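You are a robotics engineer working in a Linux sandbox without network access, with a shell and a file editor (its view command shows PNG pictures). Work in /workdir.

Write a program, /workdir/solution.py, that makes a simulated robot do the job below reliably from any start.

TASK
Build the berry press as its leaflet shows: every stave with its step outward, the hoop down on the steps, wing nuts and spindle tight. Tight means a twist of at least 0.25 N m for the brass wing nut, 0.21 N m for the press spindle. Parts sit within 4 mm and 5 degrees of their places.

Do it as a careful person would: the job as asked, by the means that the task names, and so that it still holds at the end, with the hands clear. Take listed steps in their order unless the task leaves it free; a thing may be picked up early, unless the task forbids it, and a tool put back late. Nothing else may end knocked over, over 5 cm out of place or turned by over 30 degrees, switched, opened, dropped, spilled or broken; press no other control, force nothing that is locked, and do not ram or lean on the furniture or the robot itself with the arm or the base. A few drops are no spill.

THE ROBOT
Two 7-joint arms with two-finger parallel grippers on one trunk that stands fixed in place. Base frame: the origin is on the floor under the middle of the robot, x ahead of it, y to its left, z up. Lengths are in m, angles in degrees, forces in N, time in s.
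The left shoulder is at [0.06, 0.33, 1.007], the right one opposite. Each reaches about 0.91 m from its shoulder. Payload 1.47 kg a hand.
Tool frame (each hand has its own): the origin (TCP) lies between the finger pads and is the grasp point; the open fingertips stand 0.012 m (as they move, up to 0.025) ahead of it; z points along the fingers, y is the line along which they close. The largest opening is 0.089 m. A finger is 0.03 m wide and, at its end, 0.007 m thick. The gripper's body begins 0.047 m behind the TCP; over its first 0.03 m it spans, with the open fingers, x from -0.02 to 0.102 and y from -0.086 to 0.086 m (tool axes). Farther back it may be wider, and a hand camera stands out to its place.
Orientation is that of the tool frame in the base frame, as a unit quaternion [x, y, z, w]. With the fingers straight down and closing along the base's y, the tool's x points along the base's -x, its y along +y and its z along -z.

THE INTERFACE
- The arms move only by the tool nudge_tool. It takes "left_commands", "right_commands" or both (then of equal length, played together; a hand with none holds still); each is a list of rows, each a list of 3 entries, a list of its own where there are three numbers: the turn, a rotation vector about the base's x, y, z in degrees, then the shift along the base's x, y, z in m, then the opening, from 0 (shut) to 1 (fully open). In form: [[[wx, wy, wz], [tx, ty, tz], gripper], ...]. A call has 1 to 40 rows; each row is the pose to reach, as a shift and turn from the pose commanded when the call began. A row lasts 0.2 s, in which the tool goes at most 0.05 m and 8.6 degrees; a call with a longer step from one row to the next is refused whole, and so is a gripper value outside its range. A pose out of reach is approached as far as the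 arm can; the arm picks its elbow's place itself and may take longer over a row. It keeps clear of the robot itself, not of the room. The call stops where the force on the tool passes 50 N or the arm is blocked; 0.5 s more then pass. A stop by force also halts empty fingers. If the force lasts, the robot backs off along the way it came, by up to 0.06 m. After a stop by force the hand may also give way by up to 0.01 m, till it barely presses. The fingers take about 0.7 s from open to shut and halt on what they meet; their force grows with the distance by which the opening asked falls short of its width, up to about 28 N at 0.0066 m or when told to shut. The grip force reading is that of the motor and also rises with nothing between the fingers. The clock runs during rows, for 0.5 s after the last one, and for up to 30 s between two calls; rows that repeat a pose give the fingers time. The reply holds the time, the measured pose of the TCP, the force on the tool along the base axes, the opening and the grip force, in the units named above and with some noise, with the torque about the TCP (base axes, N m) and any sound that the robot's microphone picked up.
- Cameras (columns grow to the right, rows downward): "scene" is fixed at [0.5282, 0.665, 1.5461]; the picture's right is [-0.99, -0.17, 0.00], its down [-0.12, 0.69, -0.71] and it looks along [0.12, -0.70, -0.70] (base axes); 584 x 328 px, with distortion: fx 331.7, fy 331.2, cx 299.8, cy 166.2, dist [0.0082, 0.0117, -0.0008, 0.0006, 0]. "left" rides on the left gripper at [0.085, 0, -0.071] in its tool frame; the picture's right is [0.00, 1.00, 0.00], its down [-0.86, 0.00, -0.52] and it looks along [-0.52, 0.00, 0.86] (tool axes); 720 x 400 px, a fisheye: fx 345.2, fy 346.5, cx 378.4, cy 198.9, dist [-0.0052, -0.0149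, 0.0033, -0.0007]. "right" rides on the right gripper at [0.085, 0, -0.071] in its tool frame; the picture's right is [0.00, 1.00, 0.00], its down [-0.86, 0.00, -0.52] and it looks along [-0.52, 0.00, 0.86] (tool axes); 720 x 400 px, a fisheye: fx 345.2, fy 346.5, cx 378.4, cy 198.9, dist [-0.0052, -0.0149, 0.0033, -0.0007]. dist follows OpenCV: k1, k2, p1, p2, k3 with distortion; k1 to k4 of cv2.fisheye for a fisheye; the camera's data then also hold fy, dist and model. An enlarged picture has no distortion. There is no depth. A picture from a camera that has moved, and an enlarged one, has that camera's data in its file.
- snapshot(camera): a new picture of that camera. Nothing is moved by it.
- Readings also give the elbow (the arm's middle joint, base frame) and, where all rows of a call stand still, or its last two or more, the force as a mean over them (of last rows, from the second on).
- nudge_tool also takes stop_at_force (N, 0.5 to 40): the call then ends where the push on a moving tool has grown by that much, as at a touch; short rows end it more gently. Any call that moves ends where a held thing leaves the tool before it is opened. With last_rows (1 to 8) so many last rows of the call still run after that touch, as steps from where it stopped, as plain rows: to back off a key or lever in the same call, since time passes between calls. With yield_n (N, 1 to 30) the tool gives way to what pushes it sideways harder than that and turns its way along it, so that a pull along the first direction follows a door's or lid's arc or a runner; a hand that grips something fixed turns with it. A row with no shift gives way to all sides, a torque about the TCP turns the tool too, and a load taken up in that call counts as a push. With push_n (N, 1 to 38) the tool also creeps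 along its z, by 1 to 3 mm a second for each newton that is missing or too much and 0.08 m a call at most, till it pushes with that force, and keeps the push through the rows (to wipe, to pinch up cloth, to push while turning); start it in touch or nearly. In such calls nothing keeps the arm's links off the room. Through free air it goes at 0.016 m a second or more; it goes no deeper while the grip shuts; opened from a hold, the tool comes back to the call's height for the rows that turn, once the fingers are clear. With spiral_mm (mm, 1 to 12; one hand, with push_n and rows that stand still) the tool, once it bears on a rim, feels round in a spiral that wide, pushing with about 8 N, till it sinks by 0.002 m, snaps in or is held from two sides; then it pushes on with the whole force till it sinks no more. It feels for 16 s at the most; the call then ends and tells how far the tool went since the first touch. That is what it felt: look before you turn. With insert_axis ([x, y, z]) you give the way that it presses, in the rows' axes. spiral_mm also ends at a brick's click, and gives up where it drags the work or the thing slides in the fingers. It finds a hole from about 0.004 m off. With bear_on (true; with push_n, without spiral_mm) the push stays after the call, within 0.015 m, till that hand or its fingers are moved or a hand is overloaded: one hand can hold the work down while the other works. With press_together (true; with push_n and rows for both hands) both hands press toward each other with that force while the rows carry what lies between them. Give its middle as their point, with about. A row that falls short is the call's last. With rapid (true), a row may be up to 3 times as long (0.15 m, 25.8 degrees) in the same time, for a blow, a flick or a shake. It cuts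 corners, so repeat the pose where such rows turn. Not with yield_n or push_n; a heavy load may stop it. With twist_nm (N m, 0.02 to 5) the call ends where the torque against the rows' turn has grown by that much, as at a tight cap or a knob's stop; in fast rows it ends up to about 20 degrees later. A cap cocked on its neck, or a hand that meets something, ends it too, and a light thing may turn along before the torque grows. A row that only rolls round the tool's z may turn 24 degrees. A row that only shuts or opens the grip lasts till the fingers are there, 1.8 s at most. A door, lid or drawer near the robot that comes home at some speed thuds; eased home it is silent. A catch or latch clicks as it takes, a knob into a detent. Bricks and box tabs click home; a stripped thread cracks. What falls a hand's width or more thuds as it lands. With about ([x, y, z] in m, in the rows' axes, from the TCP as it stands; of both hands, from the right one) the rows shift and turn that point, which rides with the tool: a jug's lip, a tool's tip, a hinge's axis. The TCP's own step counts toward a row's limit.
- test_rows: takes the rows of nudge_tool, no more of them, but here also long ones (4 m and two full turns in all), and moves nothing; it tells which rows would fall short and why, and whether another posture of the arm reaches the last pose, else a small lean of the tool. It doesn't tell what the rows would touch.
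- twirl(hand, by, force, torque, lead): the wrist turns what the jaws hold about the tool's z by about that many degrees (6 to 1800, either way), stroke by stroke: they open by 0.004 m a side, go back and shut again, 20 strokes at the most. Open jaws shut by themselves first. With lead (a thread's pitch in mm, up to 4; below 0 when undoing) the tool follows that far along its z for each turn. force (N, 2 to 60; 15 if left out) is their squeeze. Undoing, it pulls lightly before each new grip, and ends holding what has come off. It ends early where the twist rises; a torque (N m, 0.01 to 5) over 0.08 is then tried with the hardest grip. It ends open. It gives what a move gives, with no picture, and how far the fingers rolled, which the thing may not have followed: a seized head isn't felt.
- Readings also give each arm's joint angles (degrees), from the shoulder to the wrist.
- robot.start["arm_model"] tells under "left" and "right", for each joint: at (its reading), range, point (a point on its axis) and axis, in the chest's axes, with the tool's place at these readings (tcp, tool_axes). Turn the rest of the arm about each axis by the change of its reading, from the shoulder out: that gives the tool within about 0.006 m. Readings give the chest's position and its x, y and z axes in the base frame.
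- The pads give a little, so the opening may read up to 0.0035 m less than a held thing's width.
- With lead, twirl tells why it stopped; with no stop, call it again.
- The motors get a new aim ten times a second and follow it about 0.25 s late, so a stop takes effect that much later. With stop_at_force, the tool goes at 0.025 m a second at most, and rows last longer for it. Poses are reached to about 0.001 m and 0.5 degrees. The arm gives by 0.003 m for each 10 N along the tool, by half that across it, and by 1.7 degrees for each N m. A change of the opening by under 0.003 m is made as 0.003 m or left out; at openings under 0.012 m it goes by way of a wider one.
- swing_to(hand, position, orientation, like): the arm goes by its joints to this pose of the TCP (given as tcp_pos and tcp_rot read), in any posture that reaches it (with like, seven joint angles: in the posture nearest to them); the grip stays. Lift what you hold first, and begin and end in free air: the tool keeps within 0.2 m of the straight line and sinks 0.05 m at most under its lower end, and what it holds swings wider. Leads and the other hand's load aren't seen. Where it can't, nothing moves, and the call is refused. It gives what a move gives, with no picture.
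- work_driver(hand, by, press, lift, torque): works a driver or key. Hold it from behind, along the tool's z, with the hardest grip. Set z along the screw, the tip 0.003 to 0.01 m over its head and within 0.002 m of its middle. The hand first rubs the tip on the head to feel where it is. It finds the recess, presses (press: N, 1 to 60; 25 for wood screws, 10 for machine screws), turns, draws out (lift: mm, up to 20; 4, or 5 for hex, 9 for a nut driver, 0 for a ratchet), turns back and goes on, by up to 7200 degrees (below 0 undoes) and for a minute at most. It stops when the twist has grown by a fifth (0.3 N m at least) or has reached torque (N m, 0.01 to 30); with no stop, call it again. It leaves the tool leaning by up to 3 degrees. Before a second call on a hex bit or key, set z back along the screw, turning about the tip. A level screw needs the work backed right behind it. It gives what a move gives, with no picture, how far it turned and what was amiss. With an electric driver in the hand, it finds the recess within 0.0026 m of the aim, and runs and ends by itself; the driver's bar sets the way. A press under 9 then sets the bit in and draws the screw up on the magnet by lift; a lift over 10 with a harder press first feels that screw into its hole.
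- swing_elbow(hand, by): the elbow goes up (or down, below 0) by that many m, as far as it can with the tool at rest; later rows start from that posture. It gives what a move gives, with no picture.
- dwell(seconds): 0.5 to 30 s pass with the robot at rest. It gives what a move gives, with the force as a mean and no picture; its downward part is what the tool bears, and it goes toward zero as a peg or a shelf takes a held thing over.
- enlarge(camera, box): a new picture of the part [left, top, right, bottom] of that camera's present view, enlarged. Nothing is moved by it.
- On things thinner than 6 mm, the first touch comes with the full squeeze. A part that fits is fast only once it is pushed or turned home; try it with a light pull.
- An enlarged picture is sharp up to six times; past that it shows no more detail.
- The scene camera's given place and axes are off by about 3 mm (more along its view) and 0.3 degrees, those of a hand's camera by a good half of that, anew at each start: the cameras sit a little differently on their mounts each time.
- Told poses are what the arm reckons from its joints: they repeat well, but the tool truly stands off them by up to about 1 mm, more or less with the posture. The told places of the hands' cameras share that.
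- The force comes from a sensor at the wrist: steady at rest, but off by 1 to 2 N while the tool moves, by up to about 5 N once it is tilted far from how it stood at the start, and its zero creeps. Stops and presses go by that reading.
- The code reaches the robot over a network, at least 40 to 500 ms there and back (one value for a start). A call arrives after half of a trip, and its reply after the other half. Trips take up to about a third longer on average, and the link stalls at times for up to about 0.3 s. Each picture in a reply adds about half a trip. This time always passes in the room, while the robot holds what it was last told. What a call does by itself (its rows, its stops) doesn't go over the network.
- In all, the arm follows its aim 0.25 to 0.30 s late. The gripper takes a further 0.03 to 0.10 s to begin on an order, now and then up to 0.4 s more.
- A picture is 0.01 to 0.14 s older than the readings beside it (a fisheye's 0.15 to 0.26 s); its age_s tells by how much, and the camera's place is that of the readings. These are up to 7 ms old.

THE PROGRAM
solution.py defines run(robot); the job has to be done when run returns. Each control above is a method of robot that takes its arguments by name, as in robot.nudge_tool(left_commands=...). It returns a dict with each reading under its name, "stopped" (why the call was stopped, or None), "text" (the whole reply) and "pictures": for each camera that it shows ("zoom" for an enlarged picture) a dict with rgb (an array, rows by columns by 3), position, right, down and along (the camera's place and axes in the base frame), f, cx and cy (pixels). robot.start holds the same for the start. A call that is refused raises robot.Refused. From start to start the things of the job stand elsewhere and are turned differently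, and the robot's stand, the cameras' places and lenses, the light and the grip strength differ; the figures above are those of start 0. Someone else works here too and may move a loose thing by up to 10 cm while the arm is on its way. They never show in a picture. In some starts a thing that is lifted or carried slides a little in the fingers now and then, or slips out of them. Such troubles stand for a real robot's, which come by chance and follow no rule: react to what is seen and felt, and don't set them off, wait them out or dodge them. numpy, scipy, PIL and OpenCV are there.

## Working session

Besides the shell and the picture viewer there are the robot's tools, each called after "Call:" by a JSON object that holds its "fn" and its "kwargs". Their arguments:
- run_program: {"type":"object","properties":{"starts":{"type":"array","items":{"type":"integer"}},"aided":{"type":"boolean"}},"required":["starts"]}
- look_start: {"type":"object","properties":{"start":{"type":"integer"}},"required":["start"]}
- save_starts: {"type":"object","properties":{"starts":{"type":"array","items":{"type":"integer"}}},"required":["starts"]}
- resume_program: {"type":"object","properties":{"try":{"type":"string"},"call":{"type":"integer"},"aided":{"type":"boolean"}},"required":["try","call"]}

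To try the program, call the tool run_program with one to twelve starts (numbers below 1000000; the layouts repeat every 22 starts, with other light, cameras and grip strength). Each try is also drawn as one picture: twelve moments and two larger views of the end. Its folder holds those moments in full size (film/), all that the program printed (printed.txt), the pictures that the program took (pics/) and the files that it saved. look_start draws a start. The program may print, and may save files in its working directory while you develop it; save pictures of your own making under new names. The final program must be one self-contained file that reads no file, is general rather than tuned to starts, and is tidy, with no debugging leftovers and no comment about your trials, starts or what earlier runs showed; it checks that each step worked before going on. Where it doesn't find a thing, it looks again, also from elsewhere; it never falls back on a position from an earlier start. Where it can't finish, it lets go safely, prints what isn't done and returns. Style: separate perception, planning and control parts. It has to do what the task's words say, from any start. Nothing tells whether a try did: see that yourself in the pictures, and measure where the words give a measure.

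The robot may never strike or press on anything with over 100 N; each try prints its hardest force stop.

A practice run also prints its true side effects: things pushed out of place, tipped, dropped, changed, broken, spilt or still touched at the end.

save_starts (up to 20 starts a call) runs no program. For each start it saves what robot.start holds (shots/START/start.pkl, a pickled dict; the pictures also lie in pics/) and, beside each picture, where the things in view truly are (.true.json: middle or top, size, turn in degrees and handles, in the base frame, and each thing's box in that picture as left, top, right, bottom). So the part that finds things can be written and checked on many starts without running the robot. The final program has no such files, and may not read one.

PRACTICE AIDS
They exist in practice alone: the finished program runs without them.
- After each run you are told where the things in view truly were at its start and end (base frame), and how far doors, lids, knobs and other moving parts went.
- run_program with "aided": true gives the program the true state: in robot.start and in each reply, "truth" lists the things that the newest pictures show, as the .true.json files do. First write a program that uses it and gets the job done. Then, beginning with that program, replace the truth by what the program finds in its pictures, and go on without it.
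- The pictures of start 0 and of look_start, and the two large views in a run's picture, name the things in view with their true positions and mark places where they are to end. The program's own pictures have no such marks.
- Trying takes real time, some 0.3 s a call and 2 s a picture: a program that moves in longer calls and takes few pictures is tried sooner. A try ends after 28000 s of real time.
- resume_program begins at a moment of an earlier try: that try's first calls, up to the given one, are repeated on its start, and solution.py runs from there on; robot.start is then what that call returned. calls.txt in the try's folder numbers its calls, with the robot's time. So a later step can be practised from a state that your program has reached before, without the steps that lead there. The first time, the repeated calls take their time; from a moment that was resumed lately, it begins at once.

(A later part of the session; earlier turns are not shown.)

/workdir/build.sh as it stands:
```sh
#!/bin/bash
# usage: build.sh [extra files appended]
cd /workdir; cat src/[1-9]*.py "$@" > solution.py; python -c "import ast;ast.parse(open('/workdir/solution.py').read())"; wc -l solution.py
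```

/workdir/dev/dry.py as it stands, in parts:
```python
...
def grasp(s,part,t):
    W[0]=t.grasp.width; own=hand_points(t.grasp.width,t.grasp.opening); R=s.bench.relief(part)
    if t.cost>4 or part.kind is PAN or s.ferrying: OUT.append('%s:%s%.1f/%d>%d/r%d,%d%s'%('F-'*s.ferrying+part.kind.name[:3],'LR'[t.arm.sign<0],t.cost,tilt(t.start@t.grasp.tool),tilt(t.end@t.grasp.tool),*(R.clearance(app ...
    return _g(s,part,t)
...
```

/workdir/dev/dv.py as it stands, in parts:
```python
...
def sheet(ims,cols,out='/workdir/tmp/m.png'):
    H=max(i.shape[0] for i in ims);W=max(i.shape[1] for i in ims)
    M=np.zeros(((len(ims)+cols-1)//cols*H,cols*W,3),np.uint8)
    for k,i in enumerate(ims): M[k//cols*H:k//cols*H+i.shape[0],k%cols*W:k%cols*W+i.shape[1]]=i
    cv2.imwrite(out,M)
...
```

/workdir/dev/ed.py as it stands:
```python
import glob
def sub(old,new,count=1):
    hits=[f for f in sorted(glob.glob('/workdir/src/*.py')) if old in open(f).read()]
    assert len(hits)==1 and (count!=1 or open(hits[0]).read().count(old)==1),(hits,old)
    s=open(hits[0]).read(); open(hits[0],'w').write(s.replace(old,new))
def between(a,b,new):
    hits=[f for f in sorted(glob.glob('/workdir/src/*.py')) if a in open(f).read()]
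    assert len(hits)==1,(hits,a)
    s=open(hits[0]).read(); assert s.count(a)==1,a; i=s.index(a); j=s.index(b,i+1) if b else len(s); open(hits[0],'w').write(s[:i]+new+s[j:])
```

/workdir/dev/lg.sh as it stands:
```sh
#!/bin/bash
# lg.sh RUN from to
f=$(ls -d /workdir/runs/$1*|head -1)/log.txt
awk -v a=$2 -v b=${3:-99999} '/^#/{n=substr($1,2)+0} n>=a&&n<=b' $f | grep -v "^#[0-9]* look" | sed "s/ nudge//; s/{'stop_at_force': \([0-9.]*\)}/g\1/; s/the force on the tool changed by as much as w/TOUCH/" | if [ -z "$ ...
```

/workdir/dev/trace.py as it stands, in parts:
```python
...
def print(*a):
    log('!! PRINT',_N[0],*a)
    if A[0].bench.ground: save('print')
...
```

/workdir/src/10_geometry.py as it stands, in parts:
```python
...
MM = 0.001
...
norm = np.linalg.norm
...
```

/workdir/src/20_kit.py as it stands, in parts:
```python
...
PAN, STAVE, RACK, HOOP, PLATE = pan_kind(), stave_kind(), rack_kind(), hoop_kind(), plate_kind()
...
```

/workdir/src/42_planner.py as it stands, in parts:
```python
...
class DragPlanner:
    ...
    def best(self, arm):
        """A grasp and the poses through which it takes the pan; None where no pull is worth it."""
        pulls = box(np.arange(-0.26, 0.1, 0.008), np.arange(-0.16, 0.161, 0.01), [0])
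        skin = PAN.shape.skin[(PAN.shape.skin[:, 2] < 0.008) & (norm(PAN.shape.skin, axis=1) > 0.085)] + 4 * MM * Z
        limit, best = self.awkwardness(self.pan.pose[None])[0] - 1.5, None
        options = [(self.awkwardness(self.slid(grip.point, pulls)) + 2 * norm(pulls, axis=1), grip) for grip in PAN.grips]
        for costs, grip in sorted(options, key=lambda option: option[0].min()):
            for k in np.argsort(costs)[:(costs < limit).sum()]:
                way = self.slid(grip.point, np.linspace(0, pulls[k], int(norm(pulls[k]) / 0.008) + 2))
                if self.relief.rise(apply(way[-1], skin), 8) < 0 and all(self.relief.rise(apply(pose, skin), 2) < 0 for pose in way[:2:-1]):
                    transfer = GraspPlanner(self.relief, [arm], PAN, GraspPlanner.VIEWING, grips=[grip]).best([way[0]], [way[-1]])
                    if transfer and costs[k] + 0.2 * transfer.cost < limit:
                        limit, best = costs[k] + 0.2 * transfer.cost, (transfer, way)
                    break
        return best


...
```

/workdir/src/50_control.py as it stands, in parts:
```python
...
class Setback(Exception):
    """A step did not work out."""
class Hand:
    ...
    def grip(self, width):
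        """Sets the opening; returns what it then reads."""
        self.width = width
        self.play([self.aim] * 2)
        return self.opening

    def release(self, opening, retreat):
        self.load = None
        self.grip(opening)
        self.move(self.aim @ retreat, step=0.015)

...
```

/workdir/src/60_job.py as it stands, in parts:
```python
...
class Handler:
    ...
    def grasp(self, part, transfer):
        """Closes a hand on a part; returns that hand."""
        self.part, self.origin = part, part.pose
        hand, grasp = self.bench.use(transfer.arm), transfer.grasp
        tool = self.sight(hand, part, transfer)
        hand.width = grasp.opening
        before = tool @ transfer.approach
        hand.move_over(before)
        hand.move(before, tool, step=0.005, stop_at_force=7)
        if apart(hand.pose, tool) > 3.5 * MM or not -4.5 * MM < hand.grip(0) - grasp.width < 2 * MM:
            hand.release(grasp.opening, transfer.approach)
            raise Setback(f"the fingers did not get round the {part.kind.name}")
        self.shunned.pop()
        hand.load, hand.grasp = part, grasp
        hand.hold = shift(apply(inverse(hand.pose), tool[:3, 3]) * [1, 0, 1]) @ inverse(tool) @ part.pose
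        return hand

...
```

```bash
cd /workdir && python - <<'E'
exec(open('dev/ed.py').read())
sub('''            hand.release(grasp.opening, transfer.approach)
            raise Setback(f"the fingers did not get round the {part.kind.name}")''','''            hand.grip(min(grasp.opening, hand.opening + 5 * MM))
            hand.release(grasp.opening, transfer.approach)
            raise Setback(f"the fingers did not get round the {part.kind.name}")''')
sub('''        """Closes a hand on a part; returns that hand."""''','''        """Closes a hand on a part; returns that hand. A part that rolls up between the fingers is let settle there first."""''')
sub('''        skin = PAN.shape.skin[(PAN''','''        pulls = pulls[norm(pulls, axis=1) > 0.02]
        skin = PAN.shape.skin[(PAN''')
E
./build.sh dev/trace.py && rm -rf tmp/src_025 && cp -r src tmp/src_025 && (OMP_NUM_THREADS=1 timeout 500 python dev/dry.py 10 2>&1 | tail -3)
```

```text
2266 solution.py
L10 73s pan(600, -66, -62) rod614 pan:R1.9/0>0/r20,20 win:R7.3/37>38/r12,5 spi:R6.0/11>75/r12,8/w13
```

Call:
{"fn": "run_program", "kwargs": {"starts": [110,78,80,83,84,85,86,87,101], "aided": true}}

```text
start 110: the program ran to its end; ended at 163 s after 64 calls; force stops 0; side effects: press pan is still touched; picture: runs/025_start110/film.png
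truly, at the start (base frame, m): berry press pan middle [0.757, -0.015, 0.825], turned -93.0 degrees; oak stave middle [0.563, 0.325, 0.8], turned 1.0 degrees; oak stave middle [0.563, 0.277, 0.8], turned 1.0 degrees; oak stave middle [0.564, 0.229, 0.8], turned 1.0 degrees; oak stave middle [0.619, 0.326, 0.8], turned 1.0 degrees; oak stave middle [0.619, 0.278, 0.8], turned 1.0 degrees; oak stave middle [0.62, 0.23, 0.8], turned 1.0 degrees; oak stave middle [0.536, -0.177, 0.8], turned -180.0 degrees; oak stave middle [0.536, -0.225, 0.8], turned -180.0 degrees; oak stave middle [0.536, -0.273, 0.8], turned -180.0 degrees; oak stave middle [0.592, -0.177, 0.8], turned -180.0 degrees; oak stave middle [0.592, -0.225, 0.8], turned -180.0 degrees; oak stave middle [0.592, -0.273, 0.8], turned -180.0 degrees; steel hoop middle [0.772, 0.246, 0.748], turned -24.0 degrees; round pressing plate middle [0.739, -0.238, 0.766], turned -9.0 degrees; oak cross beam middle [0.566, 0.034, 0.754], turned -73.0 degrees
truly, at the end (base frame, m): berry press pan middle [0.426, -0.097, 0.993], turned -165.0 degrees; oak stave middle [0.563, 0.325, 0.8], turned 1.0 degrees; oak stave middle [0.563, 0.277, 0.8], turned 1.0 degrees; oak stave middle [0.564, 0.229, 0.8], turned 1.0 degrees; oak stave middle [0.619, 0.326, 0.8], turned 1.0 degrees; oak stave middle [0.619, 0.278, 0.8], turned 1.0 degrees; oak stave middle [0.62, 0.23, 0.8], turned 1.0 degrees; oak stave middle [0.531, -0.179, 0.8], turned -178.0 degrees; oak stave middle [0.533, -0.227, 0.8], turned -178.0 degrees; oak stave middle [0.535, -0.275, 0.8], turned -178.0 degrees; oak stave middle [0.587, -0.177, 0.8], turned -178.0 degrees; oak stave middle [0.589, -0.225, 0.8], turned -178.0 degrees; oak stave middle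 [0.591, -0.273, 0.8], turned -178.0 degrees; steel hoop middle [0.772, 0.246, 0.748], turned -24.0 degrees; round pressing plate middle [0.739, -0.238, 0.766], turned -9.0 degrees; oak cross beam middle [0.642, 0.13, 0.754], turned -20.0 degrees

start 78: the program ran to its end; ended at 1295 s after 529 calls; force stops 0; side effects: none; picture: runs/025_start78/film.png
truly, at the start (base frame, m): berry press pan middle [0.754, 0.064, 0.825], turned -91.0 degrees; oak stave middle [0.556, 0.331, 0.8], turned 0.0 degrees; oak stave middle [0.556, 0.283, 0.8], turned 0.0 degrees; oak stave middle [0.557, 0.235, 0.8], turned 0.0 degrees; oak stave middle [0.612, 0.331, 0.8], turned 0.0 degrees; oak stave middle [0.612, 0.283, 0.8], turned 0.0 degrees; oak stave middle [0.613, 0.235, 0.8], turned 0.0 degrees; oak stave middle [0.548, -0.124, 0.8], turned -174.0 degrees; oak stave middle [0.553, -0.172, 0.8], turned -174.0 degrees; oak stave middle [0.558, -0.219, 0.8], turned -174.0 degrees; oak stave middle [0.604, -0.118, 0.8], turned -174.0 degrees; oak stave middle [0.609, -0.166, 0.8], turned -174.0 degrees; oak stave middle [0.614, -0.214, 0.8], turned -174.0 degrees; steel hoop middle [0.782, 0.32, 0.748], turned -97.0 degrees; round pressing plate middle [0.787, -0.192, 0.766], turned -39.0 degrees; oak cross beam middle [0.566, 0.067, 0.754], turned -96.0 degrees
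truly, at the end (base frame, m): berry press pan middle [0.597, 0.035, 0.825], turned -63.0 degrees; oak stave middle [0.673, 0.054, 0.808], turned -78.0 degrees; oak stave middle [0.559, 0.091, 0.808], turned 42.0 degrees; oak stave middle [0.626, 0.105, 0.808], turned -18.0 degrees; oak stave middle [0.539, 0.061, 0.808], turned 72.0 degrees; oak stave middle [0.59, 0.107, 0.808], turned 12.0 degrees; oak stave middle [0.656, 0.086, 0.808], turned -48.0 degrees; oak stave middle [0.671, 0.018, 0.808], turned -108.0 degrees; oak stave middle [0.62, -0.028, 0.808], turned -168.0 degrees; oak stave middle [0.554, -0.007, 0.808], turned 132.0 degrees; oak stave middle [0.537, 0.025, 0.808], turned 102.0 degrees; oak stave middle [0.652, -0.012, 0.808], turned -138.0 degrees; oak stave middle [0.584, -0.026, 0.808], turned 162.0 degrees; steel hoop middle [0.606, 0.04, 0.847], turned -109.0 degrees; round pressing plate middle [0.606, 0.039, 0.782], turned -140.0 degrees; oak cross beam middle [0.605, 0.039, 0.884], turned -63.0 degrees

start 80: the program ran to its end; ended at 1206 s after 541 calls; force stops 0; side effects: none; picture: runs/025_start80/film.png
truly, at the start (base frame, m): berry press pan middle [0.73, 0.0, 0.825], turned -90.0 degrees; oak stave middle [0.571, 0.338, 0.8], turned 0.0 degrees; oak stave middle [0.571, 0.29, 0.8], turned 0.0 degrees; oak stave middle [0.57, 0.242, 0.8], turned 0.0 degrees; oak stave middle [0.627, 0.337, 0.8], turned 0.0 degrees; oak stave middle [0.627, 0.289, 0.8], turned 0.0 degrees; oak stave middle [0.626, 0.242, 0.8], turned 0.0 degrees; oak stave middle [0.586, -0.185, 0.8], turned -172.0 degrees; oak stave middle [0.593, -0.232, 0.8], turned -172.0 degrees; oak stave middle [0.599, -0.28, 0.8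], turned -172.0 degrees; oak stave middle [0.642, -0.177, 0.8], turned -172.0 degrees; oak stave middle [0.648, -0.225, 0.8], turned -172.0 degrees; oak stave middle [0.655, -0.272, 0.8], turned -172.0 degrees; steel hoop middle [0.787, 0.247, 0.748], turned -154.0 degrees; round pressing plate middle [0.838, -0.252, 0.766], turned 175.0 degrees; oak cross beam middle [0.567, 0.03, 0.754], turned -86.0 degrees
truly, at the end (base frame, m): berry press pan middle [0.596, -0.031, 0.825], turned -57.0 degrees; oak stave middle [0.671, -0.005, 0.808], turned -72.0 degrees; oak stave middle [0.553, 0.02, 0.808], turned 48.0 degrees; oak stave middle [0.619, 0.041, 0.808], turned -12.0 degrees; oak stave middle [0.537, -0.012, 0.808], turned 78.0 degrees; oak stave middle [0.583, 0.04, 0.808], turned 18.0 degrees; oak stave middle [0.651, 0.025, 0.808], turned -42.0 degrees; oak stave middle [0.672, -0.041, 0.808], turned -102.0 degrees; oak stave middle [0.626, -0.092, 0.808], turned -162.0 degrees; oak stave middle [0.558, -0.077, 0.808], turned 138.0 degrees; oak stave middle [0.539, -0.047, 0.808], turned 108.0 degrees; oak stave middle [0.656, -0.073, 0.808], turned -132.0 degrees; oak stave middle [0.59, -0.094, 0.808], turned 168.0 degrees; steel hoop middle [0.605, -0.026, 0.847], turned 145.0 degrees; round pressing plate middle [0.605, -0.026, 0.782], turned 147.0 degrees; oak cross beam middle [0.605, -0.026, 0.884], turned -57.0 degrees

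start 83: the program ran to its end; ended at 1275 s after 556 calls; force stops 0; side effects: none; picture: runs/025_start83/film.png
truly, at the start (base frame, m): berry press pan middle [0.744, 0.105, 0.825], turned -99.0 degrees; oak stave middle [0.598, 0.405, 0.8], turned -2.0 degrees; oak stave middle [0.597, 0.357, 0.8], turned -2.0 degrees; oak stave middle [0.595, 0.309, 0.8], turned -2.0 degrees; oak stave middle [0.654, 0.404, 0.8], turned -2.0 degrees; oak stave middle [0.653, 0.356, 0.8], turned -2.0 degrees; oak stave middle [0.651, 0.308, 0.8], turned -2.0 degrees; oak stave middle [0.543, -0.082, 0.8], turned -179.0 degrees; oak stave middle [0.544, -0.13, 0.8], turned -179.0 degrees; oak stave middle [0.545, -0.178, 0.8], turned -179.0 degrees; oak stave middle [0.599, -0.08, 0.8], turned -179.0 degrees; oak stave middle [0.6, -0.128, 0.8], turned -179.0 degrees; oak stave middle [0.601, -0.176, 0.8], turned -179.0 degrees; steel hoop middle [0.892, 0.354, 0.748], turned 97.0 degrees; round pressing plate middle [0.773, -0.124, 0.766], turned 98.0 degrees; oak cross beam middle [0.576, 0.116, 0.754], turned -87.0 degrees
truly, at the end (base frame, m): berry press pan middle [0.595, 0.055, 0.825], turned -60.0 degrees; oak stave middle [0.536, 0.078, 0.808], turned 75.0 degrees; oak stave middle [0.585, 0.127, 0.808], turned 15.0 degrees; oak stave middle [0.652, 0.108, 0.808], turned -45.0 degrees; oak stave middle [0.67, 0.077, 0.808], turned -75.0 degrees; oak stave middle [0.554, 0.109, 0.808], turned 45.0 degrees; oak stave middle [0.621, 0.127, 0.808], turned -15.0 degrees; oak stave middle [0.67, 0.042, 0.808], turned -105.0 degrees; oak stave middle [0.621, -0.007, 0.808], turned -165.0 degrees; oak stave middle [0.554, 0.011, 0.808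], turned 135.0 degrees; oak stave middle [0.536, 0.042, 0.808], turned 105.0 degrees; oak stave middle [0.652, 0.011, 0.808], turned -135.0 degrees; oak stave middle [0.585, -0.007, 0.808], turned 165.0 degrees; steel hoop middle [0.604, 0.06, 0.847], turned -23.0 degrees; round pressing plate middle [0.603, 0.06, 0.782], turned -140.0 degrees; oak cross beam middle [0.603, 0.06, 0.884], turned -60.0 degrees

start 84: the program ran to its end; ended at 1304 s after 534 calls; force stops 0; side effects: none; picture: runs/025_start84/film.png
truly, at the start (base frame, m): berry press pan middle [0.72, 0.102, 0.825], turned -91.0 degrees; oak stave middle [0.555, 0.422, 0.8], turned -6.0 degrees; oak stave middle [0.55, 0.374, 0.8], turned -6.0 degrees; oak stave middle [0.545, 0.327, 0.8], turned -6.0 degrees; oak stave middle [0.611, 0.417, 0.8], turned -6.0 degrees; oak stave middle [0.606, 0.369, 0.8], turned -6.0 degrees; oak stave middle [0.601, 0.321, 0.8], turned -6.0 degrees; oak stave middle [0.565, -0.092, 0.8], turned 178.0 degrees; oak stave middle [0.564, -0.14, 0.8], turned 178.0 degrees; oak stave middle [0.562, -0.188, 0.8], turned 178.0 degrees; oak stave middle [0.621, -0.094, 0.8], turned 178.0 degrees; oak stave middle [0.62, -0.142, 0.8], turned 178.0 degrees; oak stave middle [0.618, -0.19, 0.8], turned 178.0 degrees; steel hoop middle [0.768, 0.359, 0.748], turned -34.0 degrees; round pressing plate middle [0.737, -0.107, 0.766], turned 176.0 degrees; oak cross beam middle [0.551, 0.099, 0.754], turned -80.0 degrees
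truly, at the end (base frame, m): berry press pan middle [0.595, 0.057, 0.825], turned -59.0 degrees; oak stave middle [0.67, 0.081, 0.808], turned -74.0 degrees; oak stave middle [0.554, 0.11, 0.808], turned 46.0 degrees; oak stave middle [0.62, 0.129, 0.808], turned -14.0 degrees; oak stave middle [0.536, 0.079, 0.808], turned 76.0 degrees; oak stave middle [0.584, 0.128, 0.808], turned 16.0 degrees; oak stave middle [0.651, 0.111, 0.808], turned -44.0 degrees; oak stave middle [0.67, 0.045, 0.808], turned -104.0 degrees; oak stave middle [0.622, -0.005, 0.808], turned -164.0 degrees; oak stave middle [0.555, 0.012, 0.808], turned 136.0 degrees; oak stave middle [0.536, 0.043, 0.808], turned 106.0 degrees; oak stave middle [0.653, 0.013, 0.808], turned -134.0 degrees; oak stave middle [0.586, -0.005, 0.808], turned 166.0 degrees; steel hoop middle [0.604, 0.061, 0.847], turned -41.0 degrees; round pressing plate middle [0.604, 0.062, 0.782], turned 150.0 degrees; oak cross beam middle [0.604, 0.061, 0.884], turned -59.0 degrees

start 85: the program ran to its end; ended at 1227 s after 544 calls; force stops 0; side effects: none; picture: runs/025_start85/film.png
truly, at the start (base frame, m): berry press pan middle [0.756, -0.013, 0.825], turned -89.0 degrees; oak stave middle [0.568, 0.296, 0.8], turned 1.0 degrees; oak stave middle [0.569, 0.248, 0.8], turned 1.0 degrees; oak stave middle [0.57, 0.2, 0.8], turned 1.0 degrees; oak stave middle [0.624, 0.297, 0.8], turned 1.0 degrees; oak stave middle [0.625, 0.249, 0.8], turned 1.0 degrees; oak stave middle [0.626, 0.201, 0.8], turned 1.0 degrees; oak stave middle [0.558, -0.188, 0.8], turned -178.0 degrees; oak stave middle [0.56, -0.236, 0.8], turned -178.0 degrees; oak stave middle [0.562, -0.284, 0.8],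 turned -178.0 degrees; oak stave middle [0.614, -0.186, 0.8], turned -178.0 degrees; oak stave middle [0.616, -0.234, 0.8], turned -178.0 degrees; oak stave middle [0.618, -0.282, 0.8], turned -178.0 degrees; steel hoop middle [0.752, 0.245, 0.748], turned -93.0 degrees; round pressing plate middle [0.848, -0.227, 0.766], turned -6.0 degrees; oak cross beam middle [0.553, 0.007, 0.754], turned -83.0 degrees
truly, at the end (base frame, m): berry press pan middle [0.596, -0.057, 0.825], turned -57.0 degrees; oak stave middle [0.67, -0.029, 0.808], turned -72.0 degrees; oak stave middle [0.553, -0.006, 0.808], turned 48.0 degrees; oak stave middle [0.618, 0.016, 0.808], turned -12.0 degrees; oak stave middle [0.537, -0.038, 0.808], turned 78.0 degrees; oak stave middle [0.583, 0.014, 0.808], turned 18.0 degrees; oak stave middle [0.65, 0.0, 0.808], turned -42.0 degrees; oak stave middle [0.672, -0.065, 0.808], turned -102.0 degrees; oak stave middle [0.626, -0.117, 0.808], turned -161.0 degrees; oak stave middle [0.558, -0.104, 0.808], turned 138.0 degrees; oak stave middle [0.539, -0.073, 0.808], turned 108.0 degrees; oak stave middle [0.656, -0.098, 0.808], turned -132.0 degrees; oak stave middle [0.59, -0.119, 0.808], turned 168.0 degrees; steel hoop middle [0.603, -0.051, 0.847], turned -121.0 degrees; round pressing plate middle [0.604, -0.051, 0.782], turned 50.0 degrees; oak cross beam middle [0.605, -0.052, 0.884], turned -57.0 degrees

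start 86: the program ran to its end; ended at 1296 s after 416 calls; force stops 0; side effects: none; picture: runs/025_start86/film.png
truly, at the start (base frame, m): berry press pan middle [0.775, 0.095, 0.825], turned -87.0 degrees; oak stave middle [0.567, 0.382, 0.8], turned -7.0 degrees; oak stave middle [0.561, 0.335, 0.8], turned -7.0 degrees; oak stave middle [0.555, 0.287, 0.8], turned -7.0 degrees; oak stave middle [0.623, 0.375, 0.8], turned -7.0 degrees; oak stave middle [0.616, 0.327, 0.8], turned -7.0 degrees; oak stave middle [0.61, 0.28, 0.8], turned -7.0 degrees; oak stave middle [0.551, -0.098, 0.8], turned -179.0 degrees; oak stave middle [0.551, -0.146, 0.8], turned -179.0 degrees; oak stave middle [0.552, -0.194, 0.8], turned -179.0 degrees; oak stave middle [0.607, -0.098, 0.8], turned -179.0 degrees; oak stave middle [0.607, -0.146, 0.8], turned -179.0 degrees; oak stave middle [0.608, -0.194, 0.8], turned -179.0 degrees; steel hoop middle [0.769, 0.372, 0.748], turned -169.0 degrees; round pressing plate middle [0.815, -0.151, 0.766], turned 38.0 degrees; oak cross beam middle [0.594, 0.073, 0.754], turned -79.0 degrees
truly, at the end (base frame, m): berry press pan middle [0.639, 0.035, 0.825], turned -63.0 degrees; oak stave middle [0.659, 0.251, 0.793], turned 0.0 degrees; oak stave middle [0.601, 0.091, 0.809], turned 42.0 degrees; oak stave middle [0.669, 0.105, 0.808], turned -18.0 degrees; oak stave middle [0.581, 0.061, 0.809], turned 72.0 degrees; oak stave middle [0.633, 0.107, 0.809], turned 12.0 degrees; oak stave middle [0.699, 0.086, 0.809], turned -48.0 degrees; oak stave middle [0.713, 0.018, 0.809], turned -108.0 degrees; oak stave middle [0.551, -0.146, 0.8], turned -179.0 degrees; oak stave middle [0.552, -0.194,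 0.8], turned -179.0 degrees; oak stave middle [0.579, 0.025, 0.809], turned 102.0 degrees; oak stave middle [0.607, -0.146, 0.8], turned -179.0 degrees; oak stave middle [0.608, -0.194, 0.8], turned -179.0 degrees; steel hoop middle [0.769, 0.372, 0.748], turned -169.0 degrees; round pressing plate middle [0.815, -0.151, 0.766], turned 38.0 degrees; oak cross beam middle [0.682, 0.209, 0.754], turned 0.0 degrees

start 87: the program ran to its end; ended at 1176 s after 550 calls; force stops 0; side effects: none; picture: runs/025_start87/film.png
truly, at the start (base frame, m): berry press pan middle [0.78, 0.0, 0.825], turned -91.0 degrees; oak stave middle [0.547, 0.271, 0.8], turned 2.0 degrees; oak stave middle [0.548, 0.223, 0.8], turned 2.0 degrees; oak stave middle [0.549, 0.175, 0.8], turned 2.0 degrees; oak stave middle [0.603, 0.272, 0.8], turned 2.0 degrees; oak stave middle [0.604, 0.224, 0.8], turned 2.0 degrees; oak stave middle [0.605, 0.176, 0.8], turned 2.0 degrees; oak stave middle [0.539, -0.193, 0.8], turned -176.0 degrees; oak stave middle [0.543, -0.241, 0.8], turned -176.0 degrees; oak stave middle [0.546, -0.289, 0.8], turned -176.0 degrees; oak stave middle [0.595, -0.189, 0.8], turned -176.0 degrees; oak stave middle [0.599, -0.237, 0.8], turned -176.0 degrees; oak stave middle [0.602, -0.285, 0.8], turned -176.0 degrees; steel hoop middle [0.742, 0.267, 0.748], turned 106.0 degrees; round pressing plate middle [0.798, -0.227, 0.766], turned 148.0 degrees; oak cross beam middle [0.562, -0.018, 0.754], turned -107.0 degrees
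truly, at the end (base frame, m): berry press pan middle [0.599, -0.057, 0.825], turned -53.0 degrees; oak stave middle [0.671, -0.026, 0.808], turned -68.0 degrees; oak stave middle [0.553, -0.009, 0.808], turned 52.0 degrees; oak stave middle [0.617, 0.017, 0.808], turned -8.0 degrees; oak stave middle [0.539, -0.042, 0.808], turned 82.0 degrees; oak stave middle [0.582, 0.012, 0.808], turned 22.0 degrees; oak stave middle [0.65, 0.003, 0.808], turned -39.0 degrees; oak stave middle [0.675, -0.062, 0.808], turned -98.0 degrees; oak stave middle [0.633, -0.116, 0.808], turned -158.0 degrees; oak stave middle [0.564, -0.106, 0.808], turned 142.0 degrees; oak stave middle [0.543, -0.078, 0.808], turned 112.0 degrees; oak stave middle [0.662, -0.095, 0.808], turned -128.0 degrees; oak stave middle [0.597, -0.12, 0.808], turned 172.0 degrees; steel hoop middle [0.607, -0.052, 0.847], turned 74.0 degrees; round pressing plate middle [0.606, -0.052, 0.782], turned 154.0 degrees; oak cross beam middle [0.608, -0.052, 0.884], turned -53.0 degrees

start 101: the program ran to its end; ended at 1215 s after 537 calls; force stops 0; side effects: none; picture: runs/025_start101/film.png
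truly, at the start (base frame, m): berry press pan middle [0.766, 0.088, 0.825], turned -89.0 degrees; oak stave middle [0.574, 0.384, 0.8], turned -15.0 degrees; oak stave middle [0.561, 0.338, 0.8], turned -15.0 degrees; oak stave middle [0.549, 0.291, 0.8], turned -15.0 degrees; oak stave middle [0.628, 0.369, 0.8], turned -15.0 degrees; oak stave middle [0.615, 0.323, 0.8], turned -15.0 degrees; oak stave middle [0.603, 0.276, 0.8], turned -15.0 degrees; oak stave middle [0.561, -0.114, 0.8], turned -179.0 degrees; oak stave middle [0.561, -0.162, 0.8], turned -179.0 degrees; oak stave middle [0.562, -0.21, 0.8], turned -179.0 degrees; oak stave middle [0.617, -0.113, 0.8], turned -179.0 degrees; oak stave middle [0.617, -0.161, 0.8], turned -179.0 degrees; oak stave middle [0.618, -0.209, 0.8], turned -179.0 degrees; steel hoop middle [0.757, 0.366, 0.748], turned 95.0 degrees; round pressing plate middle [0.751, -0.152, 0.766], turned 12.0 degrees; oak cross beam middle [0.607, 0.083, 0.754], turned -87.0 degrees
truly, at the end (base frame, m): berry press pan middle [0.59, 0.053, 0.825], turned -57.0 degrees; oak stave middle [0.664, 0.08, 0.808], turned -72.0 degrees; oak stave middle [0.547, 0.105, 0.808], turned 48.0 degrees; oak stave middle [0.612, 0.126, 0.808], turned -12.0 degrees; oak stave middle [0.53, 0.073, 0.808], turned 78.0 degrees; oak stave middle [0.577, 0.124, 0.808], turned 18.0 degrees; oak stave middle [0.645, 0.11, 0.808], turned -42.0 degrees; oak stave middle [0.666, 0.044, 0.808], turned -102.0 degrees; oak stave middle [0.62, -0.007, 0.808], turned -162.0 degrees; oak stave middle [0.552, 0.007, 0.808], turned 138.0 degrees; oak stave middle [0.532, 0.037, 0.808], turned 108.0 degrees; oak stave middle [0.65, 0.012, 0.808], turned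 -132.0 degrees; oak stave middle [0.584, -0.009, 0.808], turned 168.0 degrees; steel hoop middle [0.598, 0.058, 0.847], turned 78.0 degrees; round pressing plate middle [0.598, 0.059, 0.782], turned 75.0 degrees; oak cross beam middle [0.599, 0.058, 0.884], turned -57.0 degrees
```

```bash
cd /workdir && for d in runs/025_*; do echo "== $d"; grep -h "^!!" $d/log.txt | cut -c1-150; done; dev/lg.sh 025_start110 27 70 | cut -c1-175
```

```text
== runs/025_start101
!! PRINT 536 The berry press is built.
== runs/025_start110
!! PRINT 43 Setback: the hand was held up on its way.
!! PRINT 44 Setback: the hand was held up on its way.
!! PRINT 45 Setback: the hand was held up on its way.
!! PRINT 46 Setback: the hand was held up on its way.
!! PRINT 47 Setback: the hand was held up on its way.
!! PRINT 48 Setback: the hand was held up on its way.
!! PRINT 49 Setback: the hand was held up on its way.
!! PRINT 50 Setback: the hand was held up on its way.
!! PRINT 51 Setback: the hand was held up on its way.
!! PRINT 52 Setback: the hand was held up on its way.
!! PRINT 53 Setback: the hand was held up on its way.
!! PRINT 54 Setback: the hand was held up on its way.
!! PRINT 55 Setback: the hand was held up on its way.
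!! PRINT 56 Setback: the hand was held up on its way.
!! PRINT 56 Stopped, because the hand was held up on its way. Not done: stave 1, stave 2, stave 3, stave 4, stave 5, stave 6, stave 7, stave 8, stave 
== runs/025_start78
!! PRINT 397 Setback: the wing nut is not where it was.
!! PRINT 528 The berry press is built.
== runs/025_start80
!! PRINT 540 The berry press is built.
== runs/025_start83
!! PRINT 250 Setback: the hoop needs another grasp.
!! PRINT 284 Setback: plate is not seen in its place.
!! PRINT 555 The berry press is built.
== runs/025_start84
!! PRINT 462 Setback: the spindle needs another grasp.
!! PRINT 533 The berry press is built.
== runs/025_start85
!! PRINT 543 The berry press is built.
== runs/025_start86
!! PRINT 415 Stopped, because a step did not come off. Not done: stave 12, stave 10, stave 9, stave 8, stave 7, hoop, plate, tube 1, tube 2, beam, win
== runs/025_start87
!! PRINT 475 Setback: the spindle needs another grasp.
!! PRINT 549 The berry press is built.
#27 t78 l 18  (680.4 309.8 920.1 y0.1 t0.3) F 0.2 0.2 -1.8 w31.8 j7 -3  
== SAVE 27 lift_beam  real 456 cpu 85
#28 t87 r 25  (698.6 3.3 844.5 y72.8 t7.2) F -0.2 0.3 -0.2 w59.8 j7 -38  
    refit pan (766.7 -15.4 740.4 y-92.9 t0.1) moved 0.8 -0.1 1.4 rot 0.0 -0.2 -0.5 score 0.84  TRUTH d 0.0 -0.0 0.9 dyaw 0.1 tilt 0
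#30 t88 r 2  (699.9 3.9 846.0 y72.3 t7.2) F 0.1 0.0 0.1 w30.1 j7 -38  
#31 t92 r 14 g7 (700.5 3.6 787.1 y72.3 t7.3) F 0.4 0.1 1.8 w30.1 j7 -38  
#32 t93 r 2  (699.7 4.1 787.4 y72.2 t7.3) F -1.4 0.7 2.3 w21.7 j7 -37  
#33 t95 r 3  (697.1 1.8 787.0 y73.5 t7.6) F 13.9 5.7 0.1 w22.0 j7 -38 e 5.6 0.6 0.8 
#34 t96 r 4  (686.2 -3.2 786.8 y75.3 t7.3) F 16.7 4.1 -0.1 w21.7 j7 -39 e 2.0 -2.0 1.9 
#35 t97 r 3  (678.2 -5.6 786.2 y76.3 t7.3) F 17.7 2.8 0.1 w22.0 j7 -39 e 1.4 -2.0 1.4 
#36 t99 r 5  (664.0 -8.8 785.4 y77.8 t7.3) F 18.4 1.9 0.7 w21.7 j7 -40 e 2.0 -0.5 0.5 
#37 t102 r 9  (632.5 -17.3 784.8 y81.8 t7.5) F 17.9 2.6 -0.3 w21.7 j7 -42  
#38 t105 r 13  (587.6 -31.0 784.8 y86.6 t7.2) F 17.8 2.0 0.5 w21.7 j7 -44  
#39 t108 r 13  (544.3 -44.7 784.8 y90.6 t7.2) F 17.9 2.6 0.0 w21.7 j7 -46  
#40 t110 r 6 {'yield_n': 2} (544.4 -44.7 784.8 y90.6 t7.2) F 3.4 -0.4 0.3 w21.7 j7 -46  
#41 t111 r 2  (547.4 -44.5 784.5 y90.6 t7.1) F 9.5 1.8 -2.5 w28.0 j7 -46 e 3.0 0.2 -0.3 
#42 t113 r 5  (536.1 -45.7 827.0 y90.3 t8.2) F 0.0 0.0 -30.5 w28.7 j7 -50 e -11.5 -1.5 -17.5 
#43 t117 r 24  (459.5 -56.1 929.1 y48.4 t8.1) F -2.4 -0.6 -30.8 w85.8 j7 -2  the arm was blocked (hand on something outsid
   TEXT stops so far: 1
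!! PRINT 43 Setback: the hand was held up on its way.
#44 t118 r 16  (437.9 -72.9 982.3 y48.9 t8.4) F -0.9 1.4 -32.5 w84.7 j7 -9  the arm was blocked (hand on something outsid
   TEXT stops so far: 2
!! PRINT 44 Setback: the hand was held up on its way.
#45 t123 r 16  (444.5 -39.6 940.4 y-0.6 t30.1) F -0.1 0.0 -31.9 w85.1 j7 57  the arm was blocked (hand on something outsid
   TEXT stops so far: 3
!! PRINT 45 Setback: the hand was held up on its way.
#46 t125 r 9  (447.9 -51.8 979.1 y-0.9 t28.3) F 0.9 4.6 -32.9 w85.8 j7 51  the arm was blocked (hand on something outsid
   TEXT stops so far: 4
!! PRINT 46 Setback: the hand was held up on its way.
#47 t127 r 9  (419.2 -101.8 960.1 y-2.0 t21.0) F -0.5 -1.4 -33.4 w85.1 j7 44  the arm was blocked (hand on something outsid
   TEXT stops so far: 5
!! PRINT 47 Setback: the hand was held up on its way.
#48 t130 r 11  (458.4 -34.4 940.8 y3.0 t34.1) F -2.4 -0.2 -32.1 w86.1 j7 72  the arm was blocked (hand on something outsid
   TEXT stops so far: 6
!! PRINT 48 Setback: the hand was held up on its way.
#49 t131 r 9  (447.1 -61.8 967.8 y2.4 t28.9) F -1.5 -0.2 -31.1 w86.1 j7 56  the arm was blocked (hand on something outsid
   TEXT stops so far: 7
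!! PRINT 49 Setback: the hand was held up on its way.
#50 t134 r 9  (454.6 -43.7 933.2 y2.3 t33.5) F -1.3 -0.7 -32.3 w85.8 j7 71  the arm was blocked (hand on something outsid
   TEXT stops so far: 8
!! PRINT 50 Setback: the hand was held up on its way.
#51 t136 r 9  (447.6 -67.4 979.5 y1.4 t28.6) F -0.1 -1.0 -30.8 w86.1 j7 53  the arm was blocked (hand on something outsid
   TEXT stops so far: 9
!! PRINT 51 Setback: the hand was held up on its way.
#52 t138 r 9  (458.0 -35.1 943.5 y2.2 t33.7) F -1.7 -0.5 -31.7 w86.1 j7 71  the arm was blocked (hand on something outsid
   TEXT stops so far: 10
!! PRINT 52 Setback: the hand was held up on its way.
#53 t139 r 9  (442.8 -67.5 957.0 y2.1 t28.2) F -1.3 -0.8 -30.3 w86.1 j7 56  the arm was blocked (hand on something outsid
   TEXT stops so far: 11
!! PRINT 53 Setback: the hand was held up on its way.
#54 t142 r 10  (451.6 -40.4 929.2 y3.2 t33.5) F -0.9 0.5 -32.0 w86.1 j7 73  the arm was blocked (hand on something outsid
   TEXT stops so far: 12
!! PRINT 54 Setback: the hand was held up on its way.
#55 t144 r 9  (444.7 -62.5 972.7 y2.5 t28.8) F -1.9 0.5 -30.5 w86.1 j7 55  the arm was blocked (hand on something outsid
   TEXT stops so far: 13
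!! PRINT 55 Setback: the hand was held up on its way.
#56 t146 r 9  (455.3 -36.7 938.7 y2.6 t33.8) F 0.0 -1.0 -31.7 w86.1 j7 73  the arm was blocked (hand on something outsid
   TEXT stops so far: 14
!! PRINT 56 Setback: the hand was held up on its way.
!! PRINT 56 Stopped, because the hand was held up on its way. Not done: stave 1, stave 2, stave 3, stave 4, stave 5, stave 6, stave 7, stave 8, stave 9, stave 10, st
#57 t150 l 12  (641.8 128.8 795.0 y-19.7 t0.3) F 0.2 0.3 -1.7 w31.8 j7 -3  
   TEXT stops so far: 14
    held beam (640.7 129.4 765.4 y160.3 t0.5) moved 0.1 0.2 -0.6 rot 0.0 0.2 0.0 score 0.92  TRUTH d -1.2 0.3 -0.6 dyaw 0.3 tilt 0
#59 t151 l 2  (642.2 128.8 795.4 y-19.7 t0.3) F 0.3 0.2 -1.8 w31.8 j7 -3  
   TEXT stops so far: 14
#60 t154 l 11 g4 (641.9 129.5 769.0 y-19.7 t0.2) F 0.4 0.2 -1.4 w31.8 j7 -3  TOUCH
   TEXT stops so far: 14
#61 t155 l 2  (642.4 129.5 768.7 y-19.7 t0.3) F 0.3 0.1 0.1 w45.5 j7 -3  
   TEXT stops so far: 14
#62 t157 l 6  (642.1 129.2 828.8 y-19.7 t0.3) F 0.3 0.1 -0.2 w45.5 j7 -3  
   TEXT stops so far: 14
#63 t162 l 19  (499.8 419.9 1060.3 y13.2 t38.5) F 0.6 -0.6 -0.1 w45.5 j7 -32  
   TEXT stops so far: 14
#64 t163 r 17  (444.3 -63.3 956.2 y-0.3 t26.0) F 0.4 -0.1 -30.1 w85.8 j7 55  the arm was blocked (hand on something outsid
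   TEXT stops so far: 15
```

```bash
cd /workdir && ls runs/025_start110/ runs/025_start110/film runs/025_start110/pics | tr '\n' ' ' | cut -c1-1500; for d in runs/023_* runs/025_*; do grep -A2 "yield_n" $d/log.txt | grep -v yield | grep "^#" | head -2 | sed 's/ nudge//; s/ M [-0-9. ]*w/ w/' | sed 's/.*y\([-0-9.]* t[0-9.]*\))/\1/' | tr '\n' '|'; echo; done
```

```text
runs/025_start110/: calls.txt film film.png log.txt o022_refit.jpg o029_refit.jpg o058_held.jpg pics printed.txt s020.pkl s027.pkl s043.pkl s044.pkl s045.pkl s046.pkl s047.pkl s048.pkl s049.pkl s050.pkl s051.pkl s052.pkl s053.pkl s054.pkl s055.pkl s056.pkl solution.py  runs/025_start110/film: 00_0s.png 01_12s.png 02_23s.png 03_30s.png 04_70s.png 05_87s.png 06_97s.png 07_111s.png 08_125s.png 09_134s.png 10_150s.png 11_163s.png  runs/025_start110/pics: 000_left.json 000_left.png 000_right.json 000_right.png 000_scene.json 000_scene.png 005_zoom.json 005_zoom.png 007_zoom.json 007_zoom.png 009_zoom.json 009_zoom.png 012_zoom.json 012_zoom.png 016_zoom.json 016_zoom.png 019_zoom.json 019_zoom.png 021_zoom.json 021_zoom.png 023_zoom.json 023_zoom.png 028_zoom.json 028_zoom.png 038_zoom.json 038_zoom.png 076_zoom.json 076_zoom.png 
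-95.0 t7.2 F 8.3 3.4 -2.5 w28.1 j7 141 e 3.0 -0.4 -0.1 |-95.0 t7.1 F -0.4 0.7 0.1 w29.7 j7 137 e -4.2 0.6 0.1 SHORT J -14 29 46 112 -20 46 137 |
76.0 t28.9 F 1.3 -0.3 -0.6 w29.7 j7 -20 e -2.1 1.0 -1.2 |75.8 t29.0 F -0.3 0.5 -0.4 w30.0 j7 -22  |
78.1 t28.5 F 1.3 0.3 0.2 w29.5 j7 -22 e -2.2 1.4 -1.1 |78.1 t28.5 F 0.2 -0.1 0.1 w30.0 j7 -24  |
81.4 t29.3 F 1.8 0.0 -0.6 w29.7 j7 -30 e -2.3 0.2 -1.3 |81.3 t29.1 F -0.2 0.4 -0.3 w29.9 j7 -32  |
101.0 t29.7 F 0.3 -0.2 -0.2 w29.5 j7 -75  |100.8 t30.0 F 0.1 -0.2 -0.1 w29.5 j7 -74 e -2.3 0.9 -0.8 |
78.3 t29.4 F 1.0 0.2 0.4 w29.5 j7 -22 e -1.5 -0.6 -2.1 |78.3 t29.3 F 0.0 -0.1 -0.1 w29.5 j7 -23  |
102.0 t0.4 F 6.1 3.0 -2.1 w28.4 j7 -50 e 2.7 0.4 0.1 |102.3 t0.6 F 0.0 -0.3 -0.2 w29.6 j7 -54 e -2.9 0.1 -0.1 |
90.5 t6.8 F 5.3 -0.3 -0.9 w28.8 j7 -46  |90.5 t6.8 F 0.1 0.0 -0.2 w29.5 j7 -48 e -1.7 1.0 -0.5 |
-95.1 t7.3 F 0.0 0.0 0.4 w29.6 j7 136  |-95.1 t7.4 F -0.2 0.1 0.0 w29.6 j7 133  |
83.0 t29.2 F 0.1 -0.2 -0.1 w29.6 j7 -37  |83.0 t29.2 F -0.2 -0.1 0.2 w29.6 j7 -37 e -2.4 0.1 -0.9 |
90.6 t7.1 F 9.5 1.8 -2.5 w28.0 j7 -46 e 3.0 0.2 -0.3 |90.3 t8.2 F 0.0 0.0 -30.5 w28.7 j7 -50 e -11.5 -1.5 -17.5 |
80.2 t28.8 F 1.8 -1.1 1.0 w29.6 j7 -33 e -2.2 1.1 -0.9 |80.3 t28.9 F -0.3 0.3 -0.5 w29.6 j7 -34  |
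-102.4 t7.0 F 4.8 -1.3 -0.2 w28.8 j7 153 e 2.8 -0.6 -0.2 |-102.3 t6.9 F -0.2 0.0 0.0 w29.6 j7 149 e -3.1 1.6 0.1 SHORT J -6 31 43 107 -22 46 149 |
79.8 t28.9 F 1.6 -1.3 -0.8 w30.1 j7 -25  |80.3 t29.0 F 1.3 -1.2 -0.6 w30.1 j7 -27 e -2.4 -0.2 -0.5 |
80.2 t29.2 F 3.8 -2.7 -0.2 w28.9 j7 -24 e -2.8 1.4 -0.4 |80.3 t29.3 F 2.0 -1.5 -1.1 w29.2 j7 -26  |
83.4 t28.3 F -0.1 0.7 0.2 w29.2 j7 -51 e -1.7 1.5 -0.9 |83.4 t28.3 F -0.7 0.7 0.3 w29.6 j7 -51  |
102.0 t29.4 F 1.8 -0.1 -0.9 w29.3 j7 -79 e -3.6 0.6 -2.1 SHORT J -9 48 43 98 -2 38 -79 |101.9 t29.4 F 0.1 0.0 -0.8 w29.6 j7 -78  |
88.1 t29.1 F -0.1 0.8 -0.8 w29.6 j7 -55 e -1.6 1.2 -1.4 |88.1 t29.1 F -0.5 0.3 -1.3 w29.6 j7 -56  |
```

```bash
cd /workdir && python - <<'E'
exec(open('/workdir/dev/dv.py').read())
d='/workdir/runs/025_start110/film/'
ims=[cv2.imread(d+f) for f in ('07_111s.png','08_125s.png','09_134s.png','11_163s.png')]
print([i.shape for i in ims])
sheet(ims,2)
E
```

```text
[(400, 640, 3), (400, 640, 3), (400, 640, 3), (400, 640, 3)]
```

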